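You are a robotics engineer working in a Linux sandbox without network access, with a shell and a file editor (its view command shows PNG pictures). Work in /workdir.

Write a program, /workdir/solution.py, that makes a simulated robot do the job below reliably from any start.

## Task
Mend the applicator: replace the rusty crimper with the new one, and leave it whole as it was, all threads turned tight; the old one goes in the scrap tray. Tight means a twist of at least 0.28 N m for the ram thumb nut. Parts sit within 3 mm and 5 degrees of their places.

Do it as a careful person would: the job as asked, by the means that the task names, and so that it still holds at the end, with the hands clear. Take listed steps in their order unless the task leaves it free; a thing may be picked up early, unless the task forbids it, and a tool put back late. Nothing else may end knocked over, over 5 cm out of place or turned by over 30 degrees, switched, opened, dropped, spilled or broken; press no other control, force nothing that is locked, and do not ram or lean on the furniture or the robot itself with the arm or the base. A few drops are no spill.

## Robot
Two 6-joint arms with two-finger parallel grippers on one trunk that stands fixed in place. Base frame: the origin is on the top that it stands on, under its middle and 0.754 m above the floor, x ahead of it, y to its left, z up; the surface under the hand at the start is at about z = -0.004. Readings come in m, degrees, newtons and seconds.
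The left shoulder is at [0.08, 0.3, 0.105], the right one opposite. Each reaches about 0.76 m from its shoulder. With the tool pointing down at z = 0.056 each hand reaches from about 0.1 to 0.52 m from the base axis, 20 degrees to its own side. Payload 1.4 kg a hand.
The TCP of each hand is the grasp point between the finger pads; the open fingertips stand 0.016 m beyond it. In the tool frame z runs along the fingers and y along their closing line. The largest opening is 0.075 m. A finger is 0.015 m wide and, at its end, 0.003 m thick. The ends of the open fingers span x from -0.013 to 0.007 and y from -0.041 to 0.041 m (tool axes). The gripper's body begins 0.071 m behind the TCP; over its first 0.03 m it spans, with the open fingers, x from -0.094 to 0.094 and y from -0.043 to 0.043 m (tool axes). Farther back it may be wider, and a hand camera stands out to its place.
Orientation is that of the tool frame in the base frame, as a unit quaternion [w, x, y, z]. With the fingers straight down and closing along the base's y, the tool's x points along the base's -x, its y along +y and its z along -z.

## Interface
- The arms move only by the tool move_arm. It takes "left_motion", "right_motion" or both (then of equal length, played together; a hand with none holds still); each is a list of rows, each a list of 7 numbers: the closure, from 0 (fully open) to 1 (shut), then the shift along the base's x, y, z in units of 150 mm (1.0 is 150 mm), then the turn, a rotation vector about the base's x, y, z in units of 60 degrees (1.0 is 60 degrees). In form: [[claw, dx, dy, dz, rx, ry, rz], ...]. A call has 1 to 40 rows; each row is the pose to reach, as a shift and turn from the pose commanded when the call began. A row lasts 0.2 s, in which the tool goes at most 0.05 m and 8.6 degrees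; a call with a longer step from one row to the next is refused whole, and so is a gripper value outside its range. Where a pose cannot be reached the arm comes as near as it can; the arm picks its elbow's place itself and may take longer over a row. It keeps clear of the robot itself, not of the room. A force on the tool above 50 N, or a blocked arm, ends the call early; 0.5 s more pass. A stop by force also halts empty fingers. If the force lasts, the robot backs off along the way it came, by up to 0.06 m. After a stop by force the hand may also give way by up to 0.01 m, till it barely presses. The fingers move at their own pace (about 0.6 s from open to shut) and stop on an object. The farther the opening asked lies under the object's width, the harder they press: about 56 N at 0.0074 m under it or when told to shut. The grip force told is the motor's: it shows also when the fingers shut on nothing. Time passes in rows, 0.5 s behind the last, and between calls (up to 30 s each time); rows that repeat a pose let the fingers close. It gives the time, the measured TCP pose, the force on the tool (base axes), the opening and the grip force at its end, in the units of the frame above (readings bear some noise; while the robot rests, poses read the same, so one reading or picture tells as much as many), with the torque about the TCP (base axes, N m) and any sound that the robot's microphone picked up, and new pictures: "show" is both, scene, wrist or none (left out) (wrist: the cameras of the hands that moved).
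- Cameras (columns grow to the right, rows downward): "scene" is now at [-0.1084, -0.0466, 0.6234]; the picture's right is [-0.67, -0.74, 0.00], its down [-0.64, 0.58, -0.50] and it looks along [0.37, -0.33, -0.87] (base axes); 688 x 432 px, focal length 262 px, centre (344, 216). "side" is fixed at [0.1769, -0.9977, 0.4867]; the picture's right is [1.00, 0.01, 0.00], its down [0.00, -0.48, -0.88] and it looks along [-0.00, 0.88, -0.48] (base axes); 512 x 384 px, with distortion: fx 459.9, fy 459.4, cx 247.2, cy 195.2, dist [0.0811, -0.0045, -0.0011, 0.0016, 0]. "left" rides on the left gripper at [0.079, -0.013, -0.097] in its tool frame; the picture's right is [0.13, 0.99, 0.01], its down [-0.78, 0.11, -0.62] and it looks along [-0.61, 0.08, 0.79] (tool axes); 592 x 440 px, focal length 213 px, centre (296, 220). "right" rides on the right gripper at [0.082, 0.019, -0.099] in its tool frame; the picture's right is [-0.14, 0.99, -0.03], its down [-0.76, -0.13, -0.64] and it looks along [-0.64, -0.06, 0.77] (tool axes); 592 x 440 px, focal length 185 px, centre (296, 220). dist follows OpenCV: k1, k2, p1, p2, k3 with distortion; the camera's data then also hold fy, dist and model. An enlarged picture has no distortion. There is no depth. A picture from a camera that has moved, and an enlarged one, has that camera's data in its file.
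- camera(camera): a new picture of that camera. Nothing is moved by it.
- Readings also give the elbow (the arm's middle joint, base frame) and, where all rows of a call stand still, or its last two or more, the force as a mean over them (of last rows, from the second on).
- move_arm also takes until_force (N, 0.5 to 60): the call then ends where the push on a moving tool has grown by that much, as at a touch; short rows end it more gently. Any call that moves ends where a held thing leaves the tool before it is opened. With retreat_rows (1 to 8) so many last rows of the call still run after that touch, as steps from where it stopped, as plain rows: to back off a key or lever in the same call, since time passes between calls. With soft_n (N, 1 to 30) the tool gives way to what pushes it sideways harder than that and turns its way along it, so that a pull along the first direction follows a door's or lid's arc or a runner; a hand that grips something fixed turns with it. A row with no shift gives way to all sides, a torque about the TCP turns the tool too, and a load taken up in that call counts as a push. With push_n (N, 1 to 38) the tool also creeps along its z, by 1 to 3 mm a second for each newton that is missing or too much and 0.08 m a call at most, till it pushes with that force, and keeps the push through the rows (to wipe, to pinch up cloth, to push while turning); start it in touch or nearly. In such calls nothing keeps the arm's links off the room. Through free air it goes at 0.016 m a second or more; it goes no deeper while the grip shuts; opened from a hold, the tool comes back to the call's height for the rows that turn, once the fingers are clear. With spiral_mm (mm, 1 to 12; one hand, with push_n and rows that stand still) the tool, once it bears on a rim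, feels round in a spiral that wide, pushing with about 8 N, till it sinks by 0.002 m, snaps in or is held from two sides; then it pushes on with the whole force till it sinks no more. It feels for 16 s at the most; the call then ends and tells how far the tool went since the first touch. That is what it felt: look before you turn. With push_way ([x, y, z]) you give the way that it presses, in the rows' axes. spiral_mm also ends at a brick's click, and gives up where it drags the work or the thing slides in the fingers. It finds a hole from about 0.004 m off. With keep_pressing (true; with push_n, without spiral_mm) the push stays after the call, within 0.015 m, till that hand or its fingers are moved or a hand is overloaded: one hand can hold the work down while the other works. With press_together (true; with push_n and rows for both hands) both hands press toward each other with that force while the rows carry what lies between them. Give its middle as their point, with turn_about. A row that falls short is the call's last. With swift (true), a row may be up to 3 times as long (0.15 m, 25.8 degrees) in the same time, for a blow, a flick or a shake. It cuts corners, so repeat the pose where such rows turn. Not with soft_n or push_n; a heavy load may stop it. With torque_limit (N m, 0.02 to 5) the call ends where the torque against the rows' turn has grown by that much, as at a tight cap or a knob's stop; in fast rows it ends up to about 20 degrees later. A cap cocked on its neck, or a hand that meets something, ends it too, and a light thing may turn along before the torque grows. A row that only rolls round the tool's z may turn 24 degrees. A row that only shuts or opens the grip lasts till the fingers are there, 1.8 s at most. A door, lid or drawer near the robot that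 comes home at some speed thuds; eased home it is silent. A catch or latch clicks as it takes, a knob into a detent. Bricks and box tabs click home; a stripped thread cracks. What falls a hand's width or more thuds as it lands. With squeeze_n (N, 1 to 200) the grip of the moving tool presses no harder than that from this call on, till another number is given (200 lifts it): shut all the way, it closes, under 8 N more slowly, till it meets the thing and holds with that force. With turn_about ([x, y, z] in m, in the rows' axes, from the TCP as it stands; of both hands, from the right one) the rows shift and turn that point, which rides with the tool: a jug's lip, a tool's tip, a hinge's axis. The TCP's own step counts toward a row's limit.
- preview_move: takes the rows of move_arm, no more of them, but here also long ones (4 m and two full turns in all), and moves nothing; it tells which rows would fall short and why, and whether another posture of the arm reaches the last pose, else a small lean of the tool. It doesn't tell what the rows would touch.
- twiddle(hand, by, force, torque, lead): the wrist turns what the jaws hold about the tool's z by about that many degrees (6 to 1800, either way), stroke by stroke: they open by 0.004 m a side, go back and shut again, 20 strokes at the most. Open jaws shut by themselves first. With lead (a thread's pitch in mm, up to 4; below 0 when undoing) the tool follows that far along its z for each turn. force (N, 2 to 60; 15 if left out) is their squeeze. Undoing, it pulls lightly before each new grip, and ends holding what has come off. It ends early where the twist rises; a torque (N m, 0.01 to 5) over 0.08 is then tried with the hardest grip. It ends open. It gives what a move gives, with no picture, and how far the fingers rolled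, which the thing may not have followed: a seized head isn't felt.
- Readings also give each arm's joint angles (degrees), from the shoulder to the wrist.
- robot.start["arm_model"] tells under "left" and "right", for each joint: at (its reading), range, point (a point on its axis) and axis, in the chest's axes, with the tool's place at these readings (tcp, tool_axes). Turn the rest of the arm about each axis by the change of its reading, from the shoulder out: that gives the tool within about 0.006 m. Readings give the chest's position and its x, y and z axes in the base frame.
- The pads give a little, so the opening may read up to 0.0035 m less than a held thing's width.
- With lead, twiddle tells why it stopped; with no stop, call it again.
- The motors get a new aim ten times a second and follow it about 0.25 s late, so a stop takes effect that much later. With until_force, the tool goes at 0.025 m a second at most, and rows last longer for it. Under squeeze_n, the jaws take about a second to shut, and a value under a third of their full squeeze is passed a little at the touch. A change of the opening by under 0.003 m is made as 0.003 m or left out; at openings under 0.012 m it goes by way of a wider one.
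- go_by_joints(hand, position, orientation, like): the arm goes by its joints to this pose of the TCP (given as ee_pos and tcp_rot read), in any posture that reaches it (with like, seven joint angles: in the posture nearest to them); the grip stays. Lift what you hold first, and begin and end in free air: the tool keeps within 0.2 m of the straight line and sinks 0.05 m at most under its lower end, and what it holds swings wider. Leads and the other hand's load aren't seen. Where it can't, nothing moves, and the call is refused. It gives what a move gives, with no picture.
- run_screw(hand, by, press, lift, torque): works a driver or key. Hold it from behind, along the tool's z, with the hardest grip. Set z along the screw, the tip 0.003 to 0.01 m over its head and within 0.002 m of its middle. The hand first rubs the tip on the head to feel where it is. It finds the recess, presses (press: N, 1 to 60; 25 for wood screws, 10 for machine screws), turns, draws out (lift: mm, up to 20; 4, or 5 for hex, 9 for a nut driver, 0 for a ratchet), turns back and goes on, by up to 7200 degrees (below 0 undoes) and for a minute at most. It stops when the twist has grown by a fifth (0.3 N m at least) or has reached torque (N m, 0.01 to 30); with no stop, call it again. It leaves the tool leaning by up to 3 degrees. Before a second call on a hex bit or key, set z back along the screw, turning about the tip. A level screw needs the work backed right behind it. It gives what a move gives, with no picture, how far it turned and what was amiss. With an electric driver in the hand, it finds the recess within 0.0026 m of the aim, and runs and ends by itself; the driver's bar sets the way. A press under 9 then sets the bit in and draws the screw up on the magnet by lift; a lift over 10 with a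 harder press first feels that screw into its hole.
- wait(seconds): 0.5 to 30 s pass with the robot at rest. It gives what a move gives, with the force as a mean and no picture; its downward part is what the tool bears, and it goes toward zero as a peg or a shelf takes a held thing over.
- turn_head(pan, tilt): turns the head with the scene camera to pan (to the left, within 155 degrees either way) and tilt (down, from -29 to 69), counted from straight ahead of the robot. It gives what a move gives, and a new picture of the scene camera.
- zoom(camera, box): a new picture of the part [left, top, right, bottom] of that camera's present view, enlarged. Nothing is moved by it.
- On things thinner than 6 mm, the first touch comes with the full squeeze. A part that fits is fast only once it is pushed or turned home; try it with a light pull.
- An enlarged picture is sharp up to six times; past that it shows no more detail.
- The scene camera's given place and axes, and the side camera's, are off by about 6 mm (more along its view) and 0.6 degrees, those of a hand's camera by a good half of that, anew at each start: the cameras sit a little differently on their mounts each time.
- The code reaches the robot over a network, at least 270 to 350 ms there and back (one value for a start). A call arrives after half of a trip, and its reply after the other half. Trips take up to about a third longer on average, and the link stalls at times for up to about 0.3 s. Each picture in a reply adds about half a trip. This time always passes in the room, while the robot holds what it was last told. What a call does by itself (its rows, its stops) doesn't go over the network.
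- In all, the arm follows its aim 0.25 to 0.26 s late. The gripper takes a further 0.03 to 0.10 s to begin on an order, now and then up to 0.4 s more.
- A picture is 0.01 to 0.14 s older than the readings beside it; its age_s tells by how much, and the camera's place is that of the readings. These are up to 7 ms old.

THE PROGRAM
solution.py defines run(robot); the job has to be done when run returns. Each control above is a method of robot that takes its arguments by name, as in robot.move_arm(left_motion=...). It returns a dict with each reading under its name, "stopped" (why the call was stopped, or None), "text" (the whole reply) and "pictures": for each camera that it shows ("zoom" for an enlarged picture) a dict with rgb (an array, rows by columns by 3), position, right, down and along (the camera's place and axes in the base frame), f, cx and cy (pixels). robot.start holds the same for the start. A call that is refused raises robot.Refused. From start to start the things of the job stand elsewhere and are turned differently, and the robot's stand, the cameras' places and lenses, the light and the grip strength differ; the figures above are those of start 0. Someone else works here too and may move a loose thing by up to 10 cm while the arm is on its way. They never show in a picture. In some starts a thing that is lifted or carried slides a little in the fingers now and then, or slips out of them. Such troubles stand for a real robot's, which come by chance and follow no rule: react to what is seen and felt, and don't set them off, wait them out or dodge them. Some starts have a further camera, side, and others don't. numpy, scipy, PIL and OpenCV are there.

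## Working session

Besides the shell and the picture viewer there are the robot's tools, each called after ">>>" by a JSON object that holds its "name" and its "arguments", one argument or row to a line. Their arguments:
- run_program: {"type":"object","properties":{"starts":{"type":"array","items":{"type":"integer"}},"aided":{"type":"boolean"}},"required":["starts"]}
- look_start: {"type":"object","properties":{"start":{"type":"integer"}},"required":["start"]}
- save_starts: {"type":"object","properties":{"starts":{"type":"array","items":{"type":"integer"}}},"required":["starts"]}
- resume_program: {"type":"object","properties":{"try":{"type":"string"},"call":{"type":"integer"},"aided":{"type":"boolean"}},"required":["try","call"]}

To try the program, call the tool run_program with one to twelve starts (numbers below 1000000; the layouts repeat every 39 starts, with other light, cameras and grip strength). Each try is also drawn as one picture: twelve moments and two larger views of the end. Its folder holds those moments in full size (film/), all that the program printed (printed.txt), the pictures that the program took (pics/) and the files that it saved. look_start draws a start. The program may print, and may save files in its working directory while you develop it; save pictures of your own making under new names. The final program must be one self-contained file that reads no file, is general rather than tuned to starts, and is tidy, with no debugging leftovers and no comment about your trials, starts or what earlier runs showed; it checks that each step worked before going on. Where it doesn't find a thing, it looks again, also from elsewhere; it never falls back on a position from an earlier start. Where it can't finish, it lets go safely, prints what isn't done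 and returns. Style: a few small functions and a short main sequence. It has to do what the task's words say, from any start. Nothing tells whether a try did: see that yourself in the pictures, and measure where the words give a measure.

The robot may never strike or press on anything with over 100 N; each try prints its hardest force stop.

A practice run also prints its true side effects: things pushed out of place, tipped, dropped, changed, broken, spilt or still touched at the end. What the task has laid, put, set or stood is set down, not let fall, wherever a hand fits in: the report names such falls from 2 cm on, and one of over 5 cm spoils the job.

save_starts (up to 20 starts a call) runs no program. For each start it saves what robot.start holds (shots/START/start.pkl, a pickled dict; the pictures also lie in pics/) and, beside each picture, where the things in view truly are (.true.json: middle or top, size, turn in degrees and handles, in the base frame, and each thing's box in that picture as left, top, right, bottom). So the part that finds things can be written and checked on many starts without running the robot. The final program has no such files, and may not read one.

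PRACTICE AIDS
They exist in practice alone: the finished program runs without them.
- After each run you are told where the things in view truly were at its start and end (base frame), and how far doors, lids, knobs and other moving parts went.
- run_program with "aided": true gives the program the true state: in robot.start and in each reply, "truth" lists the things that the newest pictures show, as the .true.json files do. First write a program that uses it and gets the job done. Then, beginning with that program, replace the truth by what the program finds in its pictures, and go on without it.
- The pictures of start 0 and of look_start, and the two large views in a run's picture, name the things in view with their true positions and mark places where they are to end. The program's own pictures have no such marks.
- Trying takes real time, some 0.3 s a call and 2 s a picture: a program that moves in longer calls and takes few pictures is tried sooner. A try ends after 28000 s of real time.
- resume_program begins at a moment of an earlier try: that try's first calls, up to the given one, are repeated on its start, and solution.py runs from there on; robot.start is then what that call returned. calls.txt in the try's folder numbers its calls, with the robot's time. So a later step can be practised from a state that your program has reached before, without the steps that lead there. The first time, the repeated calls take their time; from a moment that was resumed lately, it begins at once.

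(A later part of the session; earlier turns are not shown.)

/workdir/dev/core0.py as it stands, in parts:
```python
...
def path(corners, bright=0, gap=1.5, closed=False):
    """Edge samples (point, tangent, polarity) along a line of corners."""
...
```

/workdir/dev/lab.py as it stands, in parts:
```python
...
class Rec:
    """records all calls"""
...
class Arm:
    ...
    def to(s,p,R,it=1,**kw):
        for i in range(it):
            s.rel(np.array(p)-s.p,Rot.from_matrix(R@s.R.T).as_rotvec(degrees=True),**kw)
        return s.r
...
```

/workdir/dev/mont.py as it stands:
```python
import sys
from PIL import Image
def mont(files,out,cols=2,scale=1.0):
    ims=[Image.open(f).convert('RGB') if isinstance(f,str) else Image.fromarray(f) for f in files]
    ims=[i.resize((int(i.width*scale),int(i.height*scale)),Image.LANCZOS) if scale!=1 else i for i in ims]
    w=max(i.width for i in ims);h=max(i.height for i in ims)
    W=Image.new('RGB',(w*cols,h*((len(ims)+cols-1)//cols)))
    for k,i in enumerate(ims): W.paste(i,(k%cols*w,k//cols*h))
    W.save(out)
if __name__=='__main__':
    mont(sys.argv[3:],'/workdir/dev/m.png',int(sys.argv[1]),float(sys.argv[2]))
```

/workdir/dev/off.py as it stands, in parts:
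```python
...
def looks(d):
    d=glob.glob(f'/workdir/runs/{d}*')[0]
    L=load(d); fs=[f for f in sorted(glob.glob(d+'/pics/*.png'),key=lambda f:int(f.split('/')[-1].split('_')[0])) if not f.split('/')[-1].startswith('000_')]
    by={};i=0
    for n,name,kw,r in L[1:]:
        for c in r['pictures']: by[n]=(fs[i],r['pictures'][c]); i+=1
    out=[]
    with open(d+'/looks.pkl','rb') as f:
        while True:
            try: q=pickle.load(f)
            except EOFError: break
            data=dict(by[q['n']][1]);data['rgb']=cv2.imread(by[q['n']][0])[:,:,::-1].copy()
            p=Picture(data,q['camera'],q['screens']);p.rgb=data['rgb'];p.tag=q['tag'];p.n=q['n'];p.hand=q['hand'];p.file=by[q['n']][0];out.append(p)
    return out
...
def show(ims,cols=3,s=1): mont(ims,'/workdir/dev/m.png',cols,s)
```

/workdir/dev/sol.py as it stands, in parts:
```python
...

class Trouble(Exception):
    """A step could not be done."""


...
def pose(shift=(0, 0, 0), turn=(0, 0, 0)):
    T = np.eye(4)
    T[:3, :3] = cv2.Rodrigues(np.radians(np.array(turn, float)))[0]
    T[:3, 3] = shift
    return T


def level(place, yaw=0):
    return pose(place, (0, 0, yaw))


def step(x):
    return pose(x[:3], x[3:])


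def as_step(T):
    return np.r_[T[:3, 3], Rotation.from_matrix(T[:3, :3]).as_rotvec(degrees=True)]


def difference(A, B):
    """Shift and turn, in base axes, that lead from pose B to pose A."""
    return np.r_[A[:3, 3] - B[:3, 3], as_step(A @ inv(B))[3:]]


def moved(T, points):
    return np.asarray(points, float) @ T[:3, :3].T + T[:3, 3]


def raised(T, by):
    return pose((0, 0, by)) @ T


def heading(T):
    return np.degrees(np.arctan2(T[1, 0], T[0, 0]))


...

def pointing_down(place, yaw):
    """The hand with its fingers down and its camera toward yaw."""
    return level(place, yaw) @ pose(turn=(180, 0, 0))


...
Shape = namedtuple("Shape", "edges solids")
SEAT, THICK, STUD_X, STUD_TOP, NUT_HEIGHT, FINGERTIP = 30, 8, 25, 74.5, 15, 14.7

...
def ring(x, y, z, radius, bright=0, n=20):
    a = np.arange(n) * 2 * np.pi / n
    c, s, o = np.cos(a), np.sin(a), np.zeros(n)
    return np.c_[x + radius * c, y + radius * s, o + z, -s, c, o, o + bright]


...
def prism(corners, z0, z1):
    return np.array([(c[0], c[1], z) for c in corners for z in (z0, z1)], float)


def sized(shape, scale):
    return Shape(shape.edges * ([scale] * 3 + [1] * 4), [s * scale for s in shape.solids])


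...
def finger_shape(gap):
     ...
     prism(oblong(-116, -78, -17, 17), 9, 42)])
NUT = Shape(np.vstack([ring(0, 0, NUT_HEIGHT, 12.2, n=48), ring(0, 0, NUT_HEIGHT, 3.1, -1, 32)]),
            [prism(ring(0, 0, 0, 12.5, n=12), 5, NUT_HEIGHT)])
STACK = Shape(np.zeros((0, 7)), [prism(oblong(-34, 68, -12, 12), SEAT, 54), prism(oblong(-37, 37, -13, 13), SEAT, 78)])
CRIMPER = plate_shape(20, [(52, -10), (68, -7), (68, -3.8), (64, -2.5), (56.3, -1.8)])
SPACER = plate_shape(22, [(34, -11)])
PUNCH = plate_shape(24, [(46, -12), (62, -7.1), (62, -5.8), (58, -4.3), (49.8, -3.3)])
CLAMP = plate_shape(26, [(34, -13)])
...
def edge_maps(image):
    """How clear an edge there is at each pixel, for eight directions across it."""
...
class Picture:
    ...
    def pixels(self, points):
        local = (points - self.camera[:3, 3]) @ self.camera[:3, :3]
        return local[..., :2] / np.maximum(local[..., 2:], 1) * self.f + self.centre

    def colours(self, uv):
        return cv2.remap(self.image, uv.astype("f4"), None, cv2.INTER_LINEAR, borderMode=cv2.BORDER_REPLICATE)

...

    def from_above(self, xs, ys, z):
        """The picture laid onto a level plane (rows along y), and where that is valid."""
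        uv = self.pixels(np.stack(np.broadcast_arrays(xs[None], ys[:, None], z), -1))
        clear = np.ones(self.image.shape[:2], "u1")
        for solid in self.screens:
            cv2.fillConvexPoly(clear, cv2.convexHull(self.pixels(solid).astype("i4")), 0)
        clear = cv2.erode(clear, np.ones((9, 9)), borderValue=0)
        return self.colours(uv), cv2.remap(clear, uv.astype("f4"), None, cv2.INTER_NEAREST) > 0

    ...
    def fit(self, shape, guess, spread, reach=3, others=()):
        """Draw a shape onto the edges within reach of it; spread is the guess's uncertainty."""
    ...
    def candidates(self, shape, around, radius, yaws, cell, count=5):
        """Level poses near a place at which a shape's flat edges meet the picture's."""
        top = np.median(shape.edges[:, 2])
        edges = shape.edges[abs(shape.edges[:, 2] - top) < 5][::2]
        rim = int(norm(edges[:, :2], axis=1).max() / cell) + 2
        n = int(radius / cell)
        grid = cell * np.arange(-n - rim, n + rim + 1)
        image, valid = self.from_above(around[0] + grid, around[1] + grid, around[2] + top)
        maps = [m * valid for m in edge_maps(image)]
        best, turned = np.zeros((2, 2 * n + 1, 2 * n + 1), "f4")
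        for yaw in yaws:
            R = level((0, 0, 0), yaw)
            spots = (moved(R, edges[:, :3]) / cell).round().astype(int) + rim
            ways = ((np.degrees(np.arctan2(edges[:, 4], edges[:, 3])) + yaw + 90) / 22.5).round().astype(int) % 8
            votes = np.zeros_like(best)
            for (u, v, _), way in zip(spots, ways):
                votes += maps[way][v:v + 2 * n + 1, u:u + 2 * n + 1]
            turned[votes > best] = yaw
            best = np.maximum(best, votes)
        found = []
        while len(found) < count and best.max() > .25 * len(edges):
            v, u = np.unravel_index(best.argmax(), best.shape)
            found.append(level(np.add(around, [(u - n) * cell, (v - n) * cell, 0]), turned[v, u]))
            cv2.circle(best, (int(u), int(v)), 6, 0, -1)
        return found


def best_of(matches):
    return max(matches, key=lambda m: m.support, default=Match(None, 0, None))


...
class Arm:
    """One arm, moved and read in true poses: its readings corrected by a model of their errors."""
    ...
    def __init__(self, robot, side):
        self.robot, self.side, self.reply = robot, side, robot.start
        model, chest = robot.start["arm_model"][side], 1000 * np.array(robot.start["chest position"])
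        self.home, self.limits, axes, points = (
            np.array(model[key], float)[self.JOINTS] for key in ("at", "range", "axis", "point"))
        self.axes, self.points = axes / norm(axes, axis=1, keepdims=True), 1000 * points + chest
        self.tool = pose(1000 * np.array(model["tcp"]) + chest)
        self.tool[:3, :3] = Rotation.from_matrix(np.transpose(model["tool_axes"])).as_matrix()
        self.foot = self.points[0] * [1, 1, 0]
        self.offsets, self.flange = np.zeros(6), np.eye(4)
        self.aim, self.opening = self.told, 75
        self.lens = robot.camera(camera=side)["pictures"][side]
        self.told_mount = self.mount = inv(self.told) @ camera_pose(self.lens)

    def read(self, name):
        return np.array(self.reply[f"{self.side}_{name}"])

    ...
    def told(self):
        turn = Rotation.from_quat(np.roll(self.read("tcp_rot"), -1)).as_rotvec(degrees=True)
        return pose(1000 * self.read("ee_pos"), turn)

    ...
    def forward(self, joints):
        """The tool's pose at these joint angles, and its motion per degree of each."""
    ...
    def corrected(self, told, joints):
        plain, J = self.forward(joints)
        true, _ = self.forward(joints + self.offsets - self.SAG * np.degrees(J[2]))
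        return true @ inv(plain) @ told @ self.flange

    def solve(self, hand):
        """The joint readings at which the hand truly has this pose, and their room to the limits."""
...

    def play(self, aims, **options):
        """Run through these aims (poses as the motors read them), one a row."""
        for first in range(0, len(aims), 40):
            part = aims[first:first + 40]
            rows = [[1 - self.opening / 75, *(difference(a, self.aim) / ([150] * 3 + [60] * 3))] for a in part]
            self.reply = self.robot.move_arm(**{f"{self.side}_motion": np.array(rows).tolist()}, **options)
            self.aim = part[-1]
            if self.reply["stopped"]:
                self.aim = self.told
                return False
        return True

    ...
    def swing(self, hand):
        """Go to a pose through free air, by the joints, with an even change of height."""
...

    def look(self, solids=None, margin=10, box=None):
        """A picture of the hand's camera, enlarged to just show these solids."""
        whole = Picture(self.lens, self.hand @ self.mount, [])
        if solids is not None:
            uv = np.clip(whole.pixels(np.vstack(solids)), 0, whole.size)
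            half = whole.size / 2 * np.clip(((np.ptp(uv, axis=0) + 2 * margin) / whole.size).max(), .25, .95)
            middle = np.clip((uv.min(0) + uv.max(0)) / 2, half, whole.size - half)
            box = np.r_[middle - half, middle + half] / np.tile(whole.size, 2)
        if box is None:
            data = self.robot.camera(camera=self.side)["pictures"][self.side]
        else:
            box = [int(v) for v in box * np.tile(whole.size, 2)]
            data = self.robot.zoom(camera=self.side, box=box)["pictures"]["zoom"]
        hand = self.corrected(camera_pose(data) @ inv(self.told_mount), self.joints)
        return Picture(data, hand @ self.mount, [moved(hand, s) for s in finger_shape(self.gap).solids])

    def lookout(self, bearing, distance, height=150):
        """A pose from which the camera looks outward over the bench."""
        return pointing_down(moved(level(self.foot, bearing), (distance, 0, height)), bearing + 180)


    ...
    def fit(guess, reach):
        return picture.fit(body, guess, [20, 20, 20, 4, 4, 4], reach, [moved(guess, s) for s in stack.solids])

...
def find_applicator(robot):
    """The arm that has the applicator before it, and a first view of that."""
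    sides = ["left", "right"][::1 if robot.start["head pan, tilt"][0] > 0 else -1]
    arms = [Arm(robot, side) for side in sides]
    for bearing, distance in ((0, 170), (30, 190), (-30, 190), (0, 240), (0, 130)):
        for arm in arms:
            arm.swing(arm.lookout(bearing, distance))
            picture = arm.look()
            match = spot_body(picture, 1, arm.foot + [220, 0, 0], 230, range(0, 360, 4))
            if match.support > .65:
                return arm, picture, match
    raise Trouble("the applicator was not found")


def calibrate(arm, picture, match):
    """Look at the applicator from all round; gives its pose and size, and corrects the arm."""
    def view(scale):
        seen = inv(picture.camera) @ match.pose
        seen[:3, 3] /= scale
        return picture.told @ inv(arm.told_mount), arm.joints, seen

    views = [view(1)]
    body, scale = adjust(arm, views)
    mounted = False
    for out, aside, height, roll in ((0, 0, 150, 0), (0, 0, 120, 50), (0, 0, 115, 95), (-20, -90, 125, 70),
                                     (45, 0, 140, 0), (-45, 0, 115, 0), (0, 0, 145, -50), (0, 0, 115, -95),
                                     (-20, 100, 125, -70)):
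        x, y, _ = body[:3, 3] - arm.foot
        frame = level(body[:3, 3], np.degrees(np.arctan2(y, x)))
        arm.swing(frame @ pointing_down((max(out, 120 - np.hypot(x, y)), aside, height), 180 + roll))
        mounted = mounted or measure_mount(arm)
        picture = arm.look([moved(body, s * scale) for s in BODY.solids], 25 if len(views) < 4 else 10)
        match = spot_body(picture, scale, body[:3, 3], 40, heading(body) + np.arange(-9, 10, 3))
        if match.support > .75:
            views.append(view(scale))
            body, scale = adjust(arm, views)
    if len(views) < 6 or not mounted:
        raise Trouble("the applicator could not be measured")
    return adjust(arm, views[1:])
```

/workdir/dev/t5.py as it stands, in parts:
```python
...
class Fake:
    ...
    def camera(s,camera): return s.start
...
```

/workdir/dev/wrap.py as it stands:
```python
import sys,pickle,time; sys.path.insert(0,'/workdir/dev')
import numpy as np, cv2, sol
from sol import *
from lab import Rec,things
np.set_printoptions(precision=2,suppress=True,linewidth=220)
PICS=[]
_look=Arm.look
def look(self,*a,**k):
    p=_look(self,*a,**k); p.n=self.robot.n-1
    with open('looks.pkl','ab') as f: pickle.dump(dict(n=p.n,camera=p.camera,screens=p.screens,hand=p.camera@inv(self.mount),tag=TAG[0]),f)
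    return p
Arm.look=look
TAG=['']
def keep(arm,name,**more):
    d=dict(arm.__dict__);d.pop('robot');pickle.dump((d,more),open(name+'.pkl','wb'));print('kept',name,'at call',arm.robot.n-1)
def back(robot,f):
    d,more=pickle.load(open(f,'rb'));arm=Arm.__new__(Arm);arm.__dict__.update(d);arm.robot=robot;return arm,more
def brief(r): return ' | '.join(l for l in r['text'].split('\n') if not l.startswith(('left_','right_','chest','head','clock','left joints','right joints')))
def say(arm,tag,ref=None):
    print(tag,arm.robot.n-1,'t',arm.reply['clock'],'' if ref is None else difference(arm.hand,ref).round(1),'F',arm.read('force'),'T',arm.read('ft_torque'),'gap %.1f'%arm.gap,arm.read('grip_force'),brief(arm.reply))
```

View /workdir/dev/m.png

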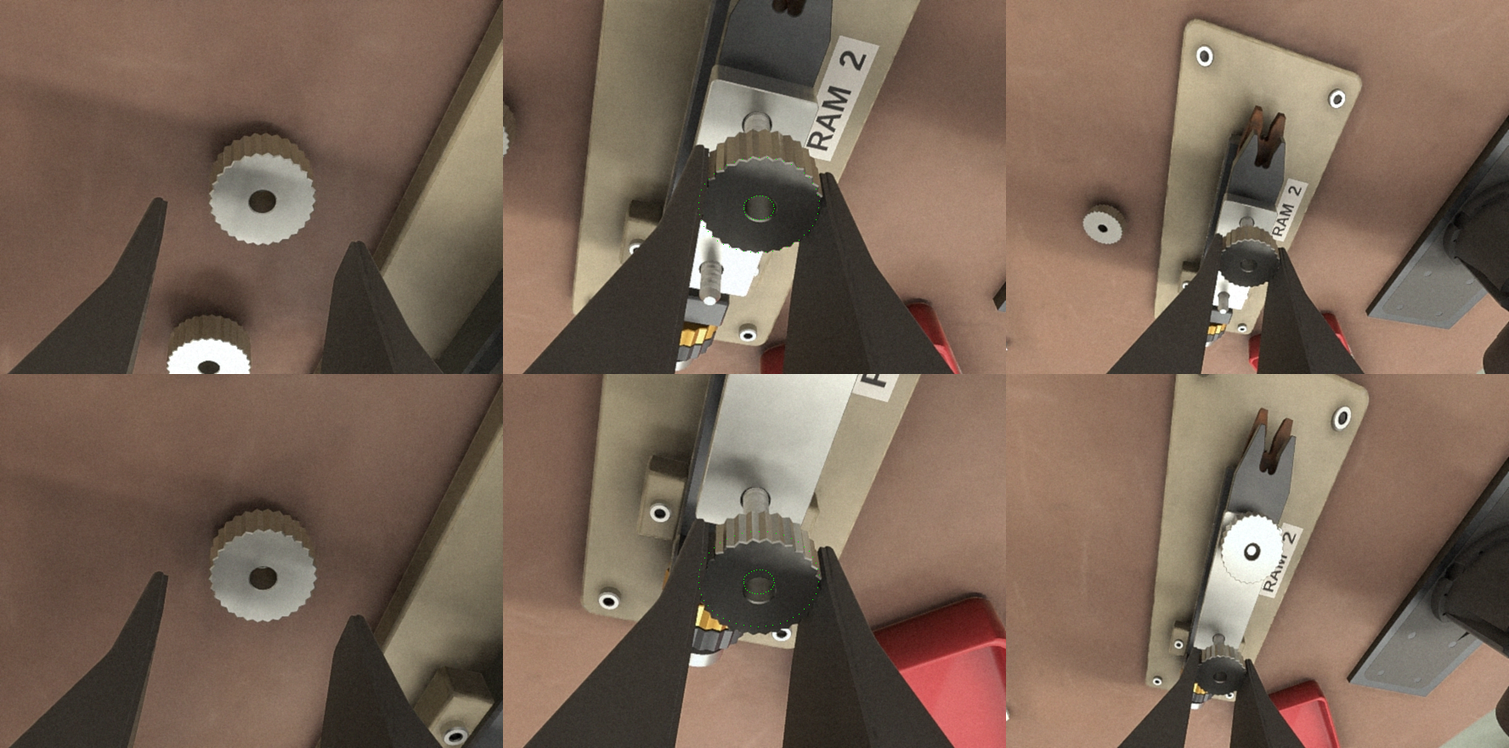

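```bash
cd /workdir/dev && cp sol.py sol_v1.py && python3 - <<'EOF'
s=open('sol.py').read()
def rep(a,b):
    global s
    assert s.count(a)==1,(s.count(a),a)
    s=s.replace(a,b)
rep('''class Trouble(Exception):
    """A step could not be done."""
''','''class Trouble(Exception):
    """A step did not work."""
''')
rep('''def pointing_down(place, yaw):
    """The hand with its fingers down and its camera toward yaw."""
    return level(place, yaw) @ pose(turn=(180, 0, 0))
''','''def apart(A, B):
    return norm(A[:2, 3] - B[:2, 3])


def between(A, B, pace, turn):
    """Even steps from pose A to pose B."""
    way = difference(B, A)
    n = int(max(norm(way[:3]) / pace, norm(way[3:]) / turn)) + 1
    return [pose(A[:3, 3] + way[:3] * t, way[3:] * t) @ pose(-A[:3, 3]) @ A for t in np.arange(1, n + 1) / n]


def pointing_down(place, yaw):
    """The hand with its fingers down and its camera toward yaw."""
    return level(place, yaw) @ pose(turn=(180, 0, 0))
''')
rep("ring(0, 0, NUT_HEIGHT, 3.1, -1, 32)","ring(0, 0, NUT_HEIGHT, 3.1, n=32)")
rep("SEAT, THICK, STUD_X, STUD_TOP, NUT_HEIGHT, FINGERTIP = 30, 8, 25, 74.5, 15, 14.7",
"SEAT, THICK, STUD_X, STUD_TOP, FINGERTIP = 30, 8, 25, 74.5, 14.7\nNUT_HEIGHT, THREAD, PITCH, TRAY_FLOOR, TRAY_RIM = 15, 6, 1, 4, 27")
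rep('''CRIMPER = plate''','''STUDS = Shape(np.zeros((0, 7)), [prism(ring(x, 0, 0, 2.5, n=8), SEAT, STUD_TOP) for x in (-STUD_X, STUD_X)])
CRIMPER = plate''')
rep('''    def from_above(self, xs, ys, z):
        """The picture laid onto a level plane (rows along y), and where that is valid."""
        uv = self.pixels(np.stack(np.broadcast_arrays(xs[None], ys[:, None], z), -1))
''','''    def from_above(self, frame, grid):
        """The picture laid onto a frame's x-y plane (rows along y), and where that is valid."""
        uv = self.pixels(moved(frame, np.stack(np.broadcast_arrays(grid[None], grid[:, None], 0), -1)))
''')
rep("self.from_above(around[0] + grid, around[1] + grid, around[2] + top)","self.from_above(raised(pose(around), top), grid)")
a=s.index("    def play(self, aims");b=s.index("    def look(self, solids")
s=s[:a]+'''    def aim_for(self, hand):
        """The pose that the motors read when the hand truly has this one."""
        return self.forward(self.solve(hand)[0])[0]

    def rows(self, aims):
        rows = [[1 - self.opening / 75, *(difference(a, self.aim) / ([150] * 3 + [60] * 3))] for a in aims]
        return {f"{self.side}_motion": np.array(rows).tolist()}

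    def follow(self, ways, pace=30, turn=8, **options):
        """Go through these aims; tells whether it got to the end."""
        aims = [aim for a, b in zip([self.aim] + ways, ways) for aim in between(a, b, pace, turn)]
        for first in range(0, len(aims), 40):
            batch = aims[first:first + 40]
            self.reply = self.robot.move_arm(**self.rows(batch), **options)
            self.aim = self.told if self.reply["stopped"] else batch[-1]
            if self.reply["stopped"]:
                return False
        return True

    def route(self, hand, floor=lambda at: 0):
        """Aims that lead to a pose by the joints, on the way no lower than the floor."""
        start, end = self.joints, np.clip(self.solve(hand)[0], *(self.limits + [2, -2]).T)
        n = int(abs(end - start) @ [1, .7, .7, 0, 1, 1] / 15) + 3
        ways = [self.forward(joints)[0] for joints in np.linspace(start, end, n)]
        goal = ways[-1].copy()
        sag = goal[2, 3] - self.corrected(goal, end)[2, 3]
        for way, z in zip(ways, np.linspace(self.told[2, 3], goal[2, 3], n)):
            way[2, 3] = max(z, floor(way) + sag)
        return ways + [goal]

    def reaches(self, hands):
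        """Whether the hand can go through these poses."""
        if min(self.solve(hand)[1] for hand in hands) < 2:
            return False
        aims = self.route(hands[0]) + [self.aim_for(hand) for hand in hands[1:]]
        return "every row is in reach" in self.robot.preview_move(**self.rows(aims[-40:]))["text"]

    def slide(self, hand, pace=8):
        """Go straight to a pose, each joint led by as much as it will lag."""
        start, end = self.solve(self.hand)[0], self.solve(hand)[0]
        lead = self.STICK * np.tanh(8 * (end - start) / max(1, abs(end - start).max()))
        return self.follow([self.forward(joints + lead)[0] for joints in (start, end)], pace)

    def settle(self, hand, within=.8):
        """Come to rest at a pose: a dying wiggle frees the joints from their friction."""
        joints = self.solve(hand)[0]
        wiggle = [self.forward(joints + self.STICK * [1, 1, -1, 1, 1, 1] * size)[0]
                  for size in [*(2.6 * (-.87) ** np.arange(12)), 0]]
        for _ in range(4):
            self.follow(between(self.aim, wiggle[-1], 10, 6) + wiggle, 45)
            miss = difference(self.hand, hand)
            self.aim = self.aim @ step(as_step(inv(self.aim) @ self.told) * (1 if norm(miss) > 1.5 else .4))
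            if norm(miss * [1, 1, .8, .4, .4, .4]) < within:
                break
        if norm(miss[:3]) > 3:
            raise Trouble("the hand did not get to its place")

    def grip(self, opening):
        self.opening = float(opening)
        self.follow([self.aim] * 2)

'''+s[b:]
rep("self.aim, self.opening = self.told, 75","self.aim, self.opening, self.load = self.told, 75, []")
rep('''[moved(hand, s) for s in finger_shape(self.gap).solids])''','''[moved(hand, s) for s in finger_shape(self.gap).solids + self.load])''')
rep('''    def lookout(self, bearing, distance, height=150):
        """A pose from which the camera looks outward over the bench."""
        return pointing_down(moved(level(self.foot, bearing), (distance, 0, height)), bearing + 180)
''','''    def polar(self, T):
        """Bearing and distance of a pose from the arm's foot."""
        x, y, _ = T[:3, 3] - self.foot
        return np.degrees(np.arctan2(y, x)), np.hypot(x, y)

    def lookout(self, bearing, distance, height=150, lean=0):
        """A pose from which the camera looks outward over the bench."""
        return level(self.foot, bearing) @ pose((distance, 0, height), (0, -lean, 0)) @ pointing_down((0, 0, 0), 180)
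''')
rep("arm.swing(arm.lookout(bearing, distance))","arm.follow(arm.route(arm.lookout(bearing, distance)))")
rep('''        x, y, _ = body[:3, 3] - arm.foot
        frame = level(body[:3, 3], np.degrees(np.arctan2(y, x)))
        arm.swing(frame @ pointing_down((max(out, 120 - np.hypot(x, y)), aside, height), 180 + roll))
''','''        bearing, distance = arm.polar(body)
        place = (max(distance + out, 125), aside, body[2, 3] + height)
        arm.follow(arm.route(level(arm.foot, bearing) @ pointing_down(place, 180 + roll)))
''')
s+='''

# ---------------------------------------------------------------- the parts

class Part:
    """A part of the applicator: its looks, its place in it, and where it was last seen."""

    def __init__(self, name, shape, scale, home, hues=None):
        self.name, self.shape, self.hues = name, sized(shape, scale), hues
        self.home, self.pose, self.mounted = pose(np.multiply(home, scale)), None, False
        self.is_nut = shape is NUT
        self.yaws = [0] if self.is_nut else range(-90, 90 if shape is SPACER or shape is CLAMP else 270, 5)
        self.reach, half, self.height = self.shape.solids[0].max(0)
        self.width = 2 * half

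    def solids(self, at=None):
        return [moved(self.pose if at is None else at, s) for s in self.shape.solids]

    def holds(self):
        """Upright poses of the hand that holds the part by its middle, in the part's frame."""
        tips, yaws = (6, range(0, 360, 45)) if self.is_nut else (1.5, (0, 180))
        return [pointing_down((0, 0, tips + FINGERTIP), yaw) for yaw in yaws]

    def leaning_holds(self):
        """Holds for a part that lies where an upright hand does not get to."""
        places = [0] if self.is_nut else [self.reach / 2 - 17 + shift for shift in (0, 20, -20)]
        return [pose((x, 0, abs(lean) / 15), (aside, lean, 0)) @ hold
                for aside in (0, 8, -8) for lean in (0, 15, -15, 30, -30) for x in places for hold in self.holds()]

    def has_colour(self, picture, at):
        spots = [(x, y, self.height) for x in np.linspace(-.5, .5, 9) * self.reach for y in (-6, 6)]
        colour = np.median(picture.colours(picture.pixels(moved(at, spots))[None]), axis=1, keepdims=True)
        hue, saturation, _ = cv2.cvtColor(colour, cv2.COLOR_RGB2HSV)[0, 0]
        return saturation < .35 if self.hues is None else saturation > .3 and self.hues[0] < hue < self.hues[1]


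def spot_tray(picture, z):
    """The pose of the red tray's floor, if all of the tray is in the picture."""
    frame, grid = pose((*picture.camera[:2, 3], z + TRAY_RIM)), np.arange(-450, 450, 2.)
    image, valid = picture.from_above(frame, grid)
    r, g, b = image.transpose(2, 0, 1)
    red = cv2.morphologyEx((valid & (r > 1.6 * g + 8) & (b > .8 * g)).astype("u1"), cv2.MORPH_OPEN, np.ones((3, 3)))
    red = cv2.morphologyEx(red, cv2.MORPH_CLOSE, np.ones((35, 35)))
    for outline in cv2.findContours(red, cv2.RETR_EXTERNAL, cv2.CHAIN_APPROX_SIMPLE)[0]:
        middle, (a, b), angle = cv2.minAreaRect(grid[outline].astype("f4"))
        if 125 < max(a, b) < 200 and 72 < min(a, b) < 130:
            return frame @ level((*middle, TRAY_FLOOR - TRAY_RIM), angle + 90 * (b > a))
    return None


def bare_table(picture, frame, grid):
    """Where a picture shows nothing but the table, on a grid in a frame's plane."""
    image, valid = picture.from_above(frame, grid)
    smooth = valid & (np.max(edge_maps(image), axis=0) < .35)
    tint = cv2.blur(image / (image.sum(2, keepdims=True) + 1), (3, 3))
    near = np.hypot(*np.meshgrid(grid, grid)) < 200
    return smooth & (norm(tint - np.median(tint[smooth & near], axis=0), axis=2) < .04)


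# ---------------------------------------------------------------- the bench

class Bench:
    """What the arm knows of the bench, and how it finds, takes and sets down parts there."""
    LYING, IN_HAND = [8, 8, 8, .3, .3, 8], [3, .7, .7, .7, 1.5, 1.5]    # how uncertain such poses are

    def __init__(self, arm, body, scale):
        self.arm, self.body, self.scale = arm, body, scale
        self.nuts = [Part("thumb nut", NUT, scale, (x, 0, SEAT + 4 * THICK)) for x in (STUD_X, -STUD_X)]
        self.plates = [Part("clamp plate", CLAMP, scale, (0, 0, SEAT + 3 * THICK)),
                       Part("outer punch", PUNCH, scale, (0, 0, SEAT + 2 * THICK)),
                       Part("blue spacer", SPACER, scale, (0, 0, SEAT + THICK), (190, 250))]
        self.rusty = Part("rusty crimper", CRIMPER, scale, (0, 0, SEAT), (5, 32))
        self.new = Part("new crimper", CRIMPER, scale, (0, 0, SEAT), (32, 70))
        self.parts = [*self.nuts, *self.plates, self.rusty, self.new]
        for part in self.parts[:-1]:
            part.pose, part.mounted = body @ part.home, True
        self.held = self.hold = self.tray = None

    def fixed(self, shape):
        return [moved(self.body, s * self.scale) for s in shape.solids]

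    def floor(self, at):
        """The height at which the hand and its load pass over everything."""
        distance = apart(at, self.body) - (self.held.reach if self.held else 40)
        return self.body[2, 3] + 32 + self.scale * np.interp(distance, [55, 120], [80, 42])

    def travel(self, hand):
        self.arm.follow(self.arm.route(hand, self.floor))
        self.check_load()

    def lookouts(self, near):
        """Poses from which all within reach is seen, those for the surroundings of near first."""
        poses = [self.arm.lookout(bearing, 190) for bearing in (-90, -45, 0, 45, 90)]
        poses += [self.arm.lookout(bearing, 260, 210, 15) for bearing in (-80, -50, -17, 17, 50, 80)]
        return sorted(poses, key=lambda hand: apart(hand @ pose((0, 0, hand[2, 3])), near))

    def survey(self, name, near, spotter):
        """Look from one place after another till the spotter makes out the thing in a picture."""
        for hand in self.lookouts(near):
            self.travel(hand)
            if not self.held and self.arm.opening < 75:
                self.arm.grip(75)
            for left in (.2, 0, .4):
                found = spotter(self.arm.look(box=np.array([left, 0, left + .6, .6])))
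                if found is not None:
                    return found
        raise Trouble(f"the {name} was not found")

    def spot(self, part, picture, around, radius, cell):
        """The best match for a part that lies about, where no other part is known to lie."""
        others = [p for p in self.parts if p is not part and p.pose is not None]
        screens = self.fixed(STUDS) + [s for p in others if p.mounted for s in p.solids()]
        yaws = np.add(part.yaws, heading(self.body if part.pose is None else part.pose))
        matches = [picture.fit(part.shape, guess, self.LYING, 2.5 * cell, screens)
                   for guess in picture.candidates(part.shape, around, radius, yaws, cell, 8)]
        return best_of(m for m in matches if part.has_colour(picture, m.pose)
                       and all(norm(difference(m.pose, p.pose)[:3]) > 12 for p in others))

    def sight(self, part, at):
        """The pose of a part, if an enlarged picture shows it at about this one."""
        match = self.spot(part, self.arm.look(part.solids(at), 25), at[:3, 3], 40, 1.2)
        return match.pose if match.support > .65 else None

    def find(self, part):
        def spotter(picture):
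            match = self.spot(part, picture, [*self.arm.hand[:2, 3], self.body[2, 3] + 6], 280, 1.8)
            return self.sight(part, match.pose) if match.support > .45 else None

        near = self.body @ pose((180, 0, 0)) if part.pose is None else part.pose
        part.pose = self.survey(part.name, near, spotter)

    def find_tray(self):
        near = self.body @ pose((-230, 0, 0)) if self.tray is None else self.tray
        self.tray = self.survey("scrap tray", near, lambda picture: spot_tray(picture, self.body[2, 3]))

    def free_place(self, part):
        """A pose on the bare table, near the applicator, with room for a part and the fingers."""
        bearing, distance = self.arm.polar(self.body)
        grid = np.arange(-350, 350, 2.)
        x, y = np.meshgrid(grid, grid)
        out = norm(moved(self.body, np.dstack([x, y, 0 * x]))[..., :2] - self.arm.foot[:2], axis=2)
        back, ahead = (0, 0) if part.is_nut else (7, int(part.reach - 20) // 2)
        for hand in [self.arm.lookout(bearing, distance + 75)] + self.lookouts(self.body):
            self.travel(hand)
            if not self.held:
                self.arm.grip(75)
            bare = bare_table(self.arm.look(), self.body, grid) & ((abs(y) > 48) | (abs(x + 10) > 120))
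            room = cv2.distanceTransform(bare.astype("u1"), cv2.DIST_L2, 5) * 2
            room = cv2.erode(room, np.ones((1, back + ahead + 1)), anchor=(back, 0))
            cost = np.where((room > 32) & (out > 170) & (out < 340), np.hypot(x, y), np.inf)
            for cell in np.argsort(cost, axis=None)[:300:60]:
                place = self.body @ pose((x.flat[cell], y.flat[cell], 0))
                if cost.flat[cell] < np.inf and self.can_handle(place, self.hold if self.held else part.holds()[1]):
                    return place
        raise Trouble(f"no free place was found for the {part.name}")

    def can_handle(self, at, hold):
        return self.arm.reaches([raised(at @ hold, 45), raised(at @ hold, -4)])

    def choose_hold(self, holds, *places):
        """The first of these holds with which a part can be handled at all these places."""
        return next((hold for hold in holds if all(self.can_handle(at, hold) for at in places)), None)

    def check_load(self):
        part = self.held
        if part and not -3.5 < self.arm.gap - part.width < 2:
            self.let_go()
            raise Trouble(f"the {part.name} is not between the fingers")

    def close_on(self, part, hold):
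        self.arm.grip(0)
        self.held, self.hold, self.arm.load = part, hold, part.solids(inv(hold))
        self.check_load()

    def let_go(self):
        self.arm.grip(self.held.width + 14)
        self.held, self.arm.load = None, []

    def measure_hold(self):
        """See how the part sits between the fingers."""
        part, hand = self.held, self.arm.hand
        guess, self.arm.load = hand @ inv(self.hold), []
        picture = self.arm.look(part.solids(guess), 40 if part.is_nut else 15)
        match = best_of(picture.fit(part.shape, guess, self.IN_HAND, reach) for reach in (2, 4, 8))
        if match.support > .5:
            self.hold = inv(match.pose) @ hand
        self.arm.load = part.solids(inv(self.hold))
        return match.support > .5

    def take(self, part, holds):
        """Grasp a part by the first of these holds that is within reach."""
        arm = self.arm
        for _ in range(4):
            hold = self.choose_hold(holds, part.pose)
            if hold is None:
                raise Trouble(f"the {part.name} is out of reach")
            self.travel(raised(part.pose @ hold, 30))
            arm.grip(part.width + 14)
            expected = part.pose
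            seen = expected if part.mounted else self.sight(part, expected)
            if seen is None:
                self.find(part)
                continue
            part.pose = seen
            if norm(difference(seen, expected)) < 12:
                arm.slide(raised(seen @ hold, 14))
                arm.slide(raised(seen @ hold, 2))
                arm.settle(seen @ hold)
                self.close_on(part, inv(level(seen[:3, 3], heading(arm.hand)) if part.is_nut else seen) @ arm.hand)
                return
        raise Trouble(f"the {part.name} could not be grasped")

    def set_down(self, place):
        """Lower the held part till it bears, let it go and see that it lies there."""
        arm, part = self.arm, self.held
        hand = place @ self.hold
        self.travel(raised(hand, 14))
        arrived = arm.slide(raised(hand, -3), 4)
        self.check_load()
        if not arrived or difference(arm.hand, hand)[2] > 6:
            raise Trouble(f"something is in the way of the {part.name}")
        self.let_go()
        arm.slide(raised(hand, 30), 12)
        seen = self.sight(part, place)
        part.pose = place if seen is None else seen
        if seen is None:
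            raise Trouble(f"the {part.name} does not lie where it was put")
'''
open('sol.py','w').write(s)
EOF
cat > ../solution.py <<'EOF'
import sys; sys.path.insert(0,'/workdir/dev')
from wrap import *
def run(robot):
    robot=Rec(robot);t0=time.time()
    arm,p,m=find_applicator(robot)
    body,k=calibrate(arm,p,m)
    print(arm.side,'body',body[:3,3],round(heading(body),1),'k %.3f'%k,'off',arm.offsets,'t',arm.reply['clock'],round(time.time()-t0))
    b=Bench(arm,body,k);keep(arm,'cal',body=body,k=k)
    TAG[0]='crimper';b.find(b.new);print('new',b.new.pose[:3,3]-[0,0,body[2,3]],round(heading(b.new.pose)),robot.n)
    H=b.new.holds()+b.new.leaning_holds();h=b.choose_hold(H,b.new.pose);print('hold',[i for i,q in enumerate(H) if q is h],robot.n)
    if h is not None:
        b.travel(raised(b.new.pose@h,30));arm.grip(34);TAG[0]='hover';s=b.sight(b.new,b.new.pose);print('hover',None if s is None else difference(s,b.new.pose))
    TAG[0]='tray';b.find_tray();print('tray',b.tray[:3,3],round(heading(b.tray)),robot.n)
    TAG[0]='free';q=b.free_place(b.plates[1]);print('free',as_step(inv(body)@q)[:2],robot.n)
    print('t',arm.reply['clock'],round(time.time()-t0))
EOF
cat >> wrap.py <<'EOF'
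_follow=Arm.follow
def follow(self,*a,**k):
    ok=_follow(self,*a,**k)
    b=brief(self.reply)
    if b.strip() and 'torque grew' not in b: print('  !',self.robot.n-1,b[:170])
    return ok
Arm.follow=follow
_spot=Bench.spot
def spot(self,part,picture,around,radius,cell):
    m=_spot(self,part,picture,around,radius,cell);print(f'  spot {part.name} n{picture.n} r{radius} {m.support:.2f}',None if m.pose is None else as_step(inv(self.body)@m.pose).round(1));return m
Bench.spot=spot
EOF
python3 -c "import wrap"
```

```text
(no output)
```

>>> {"name": "run_program", "arguments": {
  "starts": [17,1,23,37],
  "aided": true
}}

```text
start 17: the program ran to its end; ended at 94 s after 114 calls; force stops 0; side effects: none; picture: runs/014_start17/film.png
truly, at the start (base frame, m): crimper middle [0.153, 0.237, 0.015], turned -113.0 degrees; blue spacer middle [0.25, 0.332, 0.041], turned -92.0 degrees; outer punch middle [0.25, 0.317, 0.05], turned -92.0 degrees; clamp plate middle [0.25, 0.332, 0.058], turned -92.0 degrees; ram thumb nut middle [0.251, 0.358, 0.072], turned -147.0 degrees; ram thumb nut middle [0.249, 0.306, 0.071], turned 1.0 degrees; rusty crimper middle [0.249, 0.314, 0.033], turned -92.0 degrees; scrap tray top [0.34, 0.529, 0.001], turned -75.0 degrees; leaflet middle [0.526, 0.327, 0.122], turned -86.0 degrees; anvils bin middle [0.612, -0.311, 0.062], turned -91.0 degrees; scrap tray middle [0.34, 0.529, 0.01], turned -75.0 degrees; crimper rest middle [0.164, 0.232, 0.004], turned -80.0 degrees; dowels bin middle [0.618, -0.149, 0.062], turned -92.0 degrees; spacers bin middle [0.624, 0.013, 0.062], turned -93.0 degrees; guides bin middle [0.646, 0.624, 0.062], turned -93.0 degrees
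truly, at the end (base frame, m): crimper middle [0.153, 0.237, 0.015], turned -113.0 degrees; blue spacer middle [0.25, 0.332, 0.041], turned -92.0 degrees; outer punch middle [0.25, 0.317, 0.05], turned -92.0 degrees; clamp plate middle [0.25, 0.332, 0.058], turned -92.0 degrees; ram thumb nut middle [0.251, 0.358, 0.072], turned -147.0 degrees; ram thumb nut middle [0.249, 0.306, 0.071], turned 1.0 degrees; rusty crimper middle [0.249, 0.314, 0.033], turned -92.0 degrees; scrap tray top [0.34, 0.529, 0.001], turned -75.0 degrees; leaflet middle [0.526, 0.327, 0.122], turned -86.0 degrees; anvils bin middle [0.612, -0.311, 0.062], turned -91.0 degrees; scrap tray middle [0.34, 0.529, 0.01], turned -75.0 degrees; crimper rest middle [0.164, 0.232, 0.004], turned -80.0 degrees; dowels bin middle [0.618, -0.149, 0.062], turned -92.0 degrees; spacers bin middle [0.624, 0.013, 0.062], turned -93.0 degrees; guides bin middle [0.646, 0.624, 0.062], turned -93.0 degrees
left body [241.75 332.99  -5.43] -92.0 k 1.063 off [-0.   -1.24  0.05  0.87  0.47 -0.89] t 45.2 31
kept cal at call 26
  spot new crimper n28 r280 1.00 [ 81.8 -88.7  13.2  -0.   -0.1 -21.4]
  spot new crimper n29 r40 0.94 [ 81.7 -88.5  12.3  -0.   -0.1 -21.4]
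new [150.42 254.44  12.26] -113 30
hold [] 109
tray [328.67 530.92  -1.43] 105 111
free [78. 94.] 115
t 93.0 59

start 1: the program crashed; ended at 125 s after 78 calls; force stops 0; side effects: none; picture: runs/014_start1/film.png
truly, at the start (base frame, m): crimper middle [0.331, -0.053, 0.012], turned 66.0 degrees; blue spacer middle [0.253, 0.201, 0.039], turned -96.0 degrees; outer punch middle [0.252, 0.187, 0.047], turned -96.0 degrees; clamp plate middle [0.253, 0.201, 0.055], turned -96.0 degrees; ram thumb nut middle [0.255, 0.227, 0.068], turned -73.0 degrees; ram thumb nut middle [0.25, 0.175, 0.067], turned -96.0 degrees; rusty crimper middle [0.251, 0.184, 0.031], turned -96.0 degrees; scrap tray top [0.266, 0.465, 0.0], turned -135.0 degrees; leaflet middle [0.54, 0.169, 0.125], turned -98.0 degrees; dowels bin middle [0.59, -0.302, 0.06], turned -95.0 degrees; scrap tray middle [0.266, 0.465, 0.011], turned -135.0 degrees; anvils bin middle [0.575, -0.463, 0.06], turned -95.0 degrees; crimper rest middle [0.33, -0.061, 0.002], turned -120.0 degrees; spacers bin middle [0.606, -0.141, 0.06], turned -96.0 degrees; guides bin middle [0.666, 0.468, 0.06], turned -96.0 degrees
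truly, at the end (base frame, m): crimper middle [0.331, -0.053, 0.012], turned 66.0 degrees; blue spacer middle [0.253, 0.201, 0.039], turned -96.0 degrees; outer punch middle [0.252, 0.187, 0.047], turned -96.0 degrees; clamp plate middle [0.253, 0.201, 0.055], turned -96.0 degrees; ram thumb nut middle [0.255, 0.227, 0.068], turned -73.0 degrees; ram thumb nut middle [0.25, 0.175, 0.067], turned -96.0 degrees; rusty crimper middle [0.251, 0.184, 0.031], turned -96.0 degrees; scrap tray top [0.266, 0.465, 0.0], turned -135.0 degrees; dowels bin middle [0.59, -0.302, 0.06], turned -95.0 degrees; anvils bin middle [0.575, -0.463, 0.06], turned -95.0 degrees; crimper rest middle [0.33, -0.061, 0.002], turned -120.0 degrees; spacers bin middle [0.606, -0.141, 0.06], turned -96.0 degrees
left body [252.5  198.93  -7.06] -95.4 k 1.039 off [ 0.   -1.35  0.28 -1.31 -1.24  1.29] t 44.2 30
kept cal at call 26
  spot new crimper n28 r280 0.99 [265.5  95.9  12.6  -0.   -0.1 162.3]
  spot new crimper n29 r40 0.99 [262.3  93.6  16.4   0.   -0.2 162.1]
new [321.01 -71.01  16.4 ] 67 30
hold [1] 31
  spot new crimper n33 r40 0.73 [266.4  92.8  13.4   0.2  -0.1 161.5]
hover [-1.18 -3.97 -3.04  0.14  0.07 -0.6 ]
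Traceback (most recent call last):
  File "solution.py", line 13, in run
    TAG[0]='tray';b.find_tray();print('tray',b.tray[:3,3],round(heading(b.tray)),robot.n)
                  ~~~~~~~~~~~^^
  File "/workdir/dev/sol.py", line 677, in find_tray
    self.tray = self.survey("scrap tray", near, lambda picture: spot_tray(picture, self.body[2, 3]))
                ~~~~~~~~~~~^^^^^^^^^^^^^^^^^^^^^^^^^^^^^^^^^^^^^^^^^^^^^^^^^^^^^^^^^^^^^^^^^^^^^^^^^
  File "/workdir/dev/sol.py", line 650, in survey
    raise Trouble(f"the {name} was not found")
sol.Trouble: the scrap tray was not found

start 23: the program ran to its end; ended at 78 s after 44 calls; force stops 0; side effects: none; picture: runs/014_start23/film.png
truly, at the start (base frame, m): crimper middle [0.24, -0.37, 0.016], turned -60.0 degrees; blue spacer middle [0.176, -0.213, 0.041], turned -87.0 degrees; outer punch middle [0.177, -0.227, 0.049], turned -87.0 degrees; clamp plate middle [0.176, -0.213, 0.057], turned -87.0 degrees; ram thumb nut middle [0.175, -0.188, 0.07], turned 3.0 degrees; ram thumb nut middle [0.177, -0.238, 0.069], turned -87.0 degrees; rusty crimper middle [0.177, -0.23, 0.033], turned -87.0 degrees; scrap tray top [0.128, 0.093, 0.004], turned -108.0 degrees; crimper rest middle [0.238, -0.367, 0.006], turned -60.0 degrees; pawls bin middle [0.54, 0.272, 0.06], turned -88.0 degrees; leaflet middle [0.45, -0.196, 0.125], turned -81.0 degrees; shims bin middle [0.532, 0.433, 0.06], turned -87.0 degrees; guides bin middle [0.547, 0.11, 0.06], turned -88.0 degrees; scrap tray middle [0.128, 0.093, 0.014], turned -108.0 degrees; spacers bin middle [0.574, -0.502, 0.06], turned -88.0 degrees
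truly, at the end (base frame, m): crimper middle [0.24, -0.37, 0.016], turned -60.0 degrees; blue spacer middle [0.176, -0.213, 0.041], turned -87.0 degrees; outer punch middle [0.177, -0.227, 0.049], turned -87.0 degrees; clamp plate middle [0.176, -0.213, 0.057], turned -87.0 degrees; ram thumb nut middle [0.175, -0.188, 0.07], turned 3.0 degrees; ram thumb nut middle [0.177, -0.238, 0.069], turned -87.0 degrees; rusty crimper middle [0.177, -0.23, 0.033], turned -87.0 degrees; scrap tray top [0.128, 0.093, 0.004], turned -108.0 degrees; leaflet middle [0.45, -0.196, 0.125], turned -81.0 degrees; crimper rest middle [0.238, -0.367, 0.006], turned -60.0 degrees; scrap tray middle [0.128, 0.093, 0.014], turned -108.0 degrees; pawls bin middle [0.54, 0.272, 0.06], turned -88.0 degrees; shims bin middle [0.532, 0.433, 0.06], turned -87.0 degrees; guides bin middle [0.547, 0.11, 0.06], turned -88.0 degrees
right body [ 186.12 -209.58   -5.41] -87.4 k 0.999 off [ 0.   -0.6   0.21 -3.48 -1.97  2.59] t 50.2 34
kept cal at call 30
  spot new crimper n32 r280 1.00 [145.8  48.9  10.2   0.   -0.   26.9]
  spot new crimper n33 r40 0.99 [145.8  49.   10.   -0.1  -0.1  26.9]
new [ 241.59 -353.02    9.97] -61 34
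hold [1] 35
  spot new crimper n37 r40 0.95 [143.4  48.   12.7  -0.    0.1  26.9]
hover [-1.13  2.36  2.77  0.17  0.01 -0.05]
tray [137.54 104.42  -1.41] 72 41
free [14. 94.] 45
t 76.4 48

start 37: the program crashed; ended at 117 s after 80 calls; force stops 0; side effects: none; picture: runs/014_start37/film.png
truly, at the start (base frame, m): crimper middle [0.146, -0.471, 0.015], turned -81.0 degrees; blue spacer middle [0.245, -0.328, 0.044], turned -92.0 degrees; outer punch middle [0.244, -0.343, 0.052], turned -92.0 degrees; clamp plate middle [0.245, -0.328, 0.061], turned -92.0 degrees; ram thumb nut middle [0.246, -0.301, 0.074], turned 63.0 degrees; ram thumb nut middle [0.244, -0.355, 0.075], turned 176.0 degrees; rusty crimper middle [0.244, -0.346, 0.035], turned -92.0 degrees; scrap tray top [0.124, -0.033, 0.003], turned -86.0 degrees; leaflet middle [0.425, -0.329, 0.122], turned -92.0 degrees; crimper rest middle [0.16, -0.473, 0.005], turned -72.0 degrees; shims bin middle [0.651, 0.29, 0.062], turned -92.0 degrees; pawls bin middle [0.646, 0.128, 0.062], turned -93.0 degrees; scrap tray middle [0.124, -0.033, 0.014], turned -86.0 degrees; washers bin middle [0.661, 0.599, 0.062], turned -91.0 degrees; guides bin middle [0.64, -0.034, 0.062], turned -92.0 degrees
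truly, at the end (base frame, m): crimper middle [0.146, -0.471, 0.015], turned -81.0 degrees; blue spacer middle [0.245, -0.328, 0.044], turned -92.0 degrees; outer punch middle [0.244, -0.343, 0.052], turned -92.0 degrees; clamp plate middle [0.245, -0.328, 0.061], turned -92.0 degrees; ram thumb nut middle [0.246, -0.301, 0.074], turned 63.0 degrees; ram thumb nut middle [0.244, -0.355, 0.075], turned 176.0 degrees; rusty crimper middle [0.244, -0.346, 0.035], turned -92.0 degrees; scrap tray top [0.124, -0.033, 0.003], turned -86.0 degrees; crimper rest middle [0.16, -0.473, 0.005], turned -72.0 degrees; shims bin middle [0.651, 0.29, 0.062], turned -92.0 degrees; pawls bin middle [0.646, 0.128, 0.062], turned -93.0 degrees; leaflet middle [0.425, -0.329, 0.122], turned -92.0 degrees; washers bin middle [0.661, 0.599, 0.062], turned -91.0 degrees; guides bin middle [0.64, -0.034, 0.062], turned -92.0 degrees; scrap tray middle [0.124, -0.033, 0.014], turned -86.0 degrees
right body [ 244.05 -330.08   -3.83] -92.0 k 1.086 off [ 0.   -0.84 -0.49 -0.25  0.93 -0.13] t 44.4 32
kept cal at call 26
  spot new crimper n28 r280 0.55 [129.5 172.3   5.8  -0.   -0.   -0.1]
  spot new crimper n29 r40 0.54 [171.  179.3  -1.8  -0.    0.2 179.8]
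  spot new crimper n30 r280 1.00 [128.7 -98.3  11.7  -0.   -0.   11.1]
  spot new crimper n31 r40 0.97 [129.3 -98.6  10.1   0.   -0.   11.2]
new [ 140.9  -455.77   10.13] -81 32
hold [1] 33
  spot new crimper n35 r40 0.94 [127.2 -98.5  16.   -0.    0.2  10.8]
hover [ 0.24  2.1   5.85  0.24  0.09 -0.4 ]
Traceback (most recent call last):
  File "solution.py", line 13, in run
    TAG[0]='tray';b.find_tray();print('tray',b.tray[:3,3],round(heading(b.tray)),robot.n)
                  ~~~~~~~~~~~^^
  File "/workdir/dev/sol.py", line 677, in find_tray
    self.tray = self.survey("scrap tray", near, lambda picture: spot_tray(picture, self.body[2, 3]))
                ~~~~~~~~~~~^^^^^^^^^^^^^^^^^^^^^^^^^^^^^^^^^^^^^^^^^^^^^^^^^^^^^^^^^^^^^^^^^^^^^^^^^
  File "/workdir/dev/sol.py", line 650, in survey
    raise Trouble(f"the {name} was not found")
sol.Trouble: the scrap tray was not found
```

```bash
cd /workdir/dev
cat > t4.py <<'EOF'
from off import *
ims=[]
for s,ns in((37,(31,35)),(1,(29,33)),(23,(33,37)),(17,(28,29))):
    V={p.n:p for p in looks(f'014_start{s}')} if s!=1 else {p.n:p for p in looks('014_start1/../014_start1/'[:-1]+'/..'*0)} if 0 else None
EOF
sed -i "s|d=glob.glob(f'/workdir/runs/{d}\*')\[0\]|d=sorted(glob.glob(f'/workdir/runs/{d}*'),key=len)[0]|" off.py
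cat > t4.py <<'EOF'
from off import *
ims=[];tr=[]
for s,ns in((37,(31,35)),(1,(29,33)),(23,(33,37)),(17,(28,29))):
    L=looks(f'014_start{s}');V={p.n:p for p in L}
    ims+=[V[n].rgb for n in ns];tr+=[[p for p in L if p.tag=='tray'][0].rgb]
show(ims+tr,4,.75)
EOF
python3 t4.py
```

```text
(no output)
```

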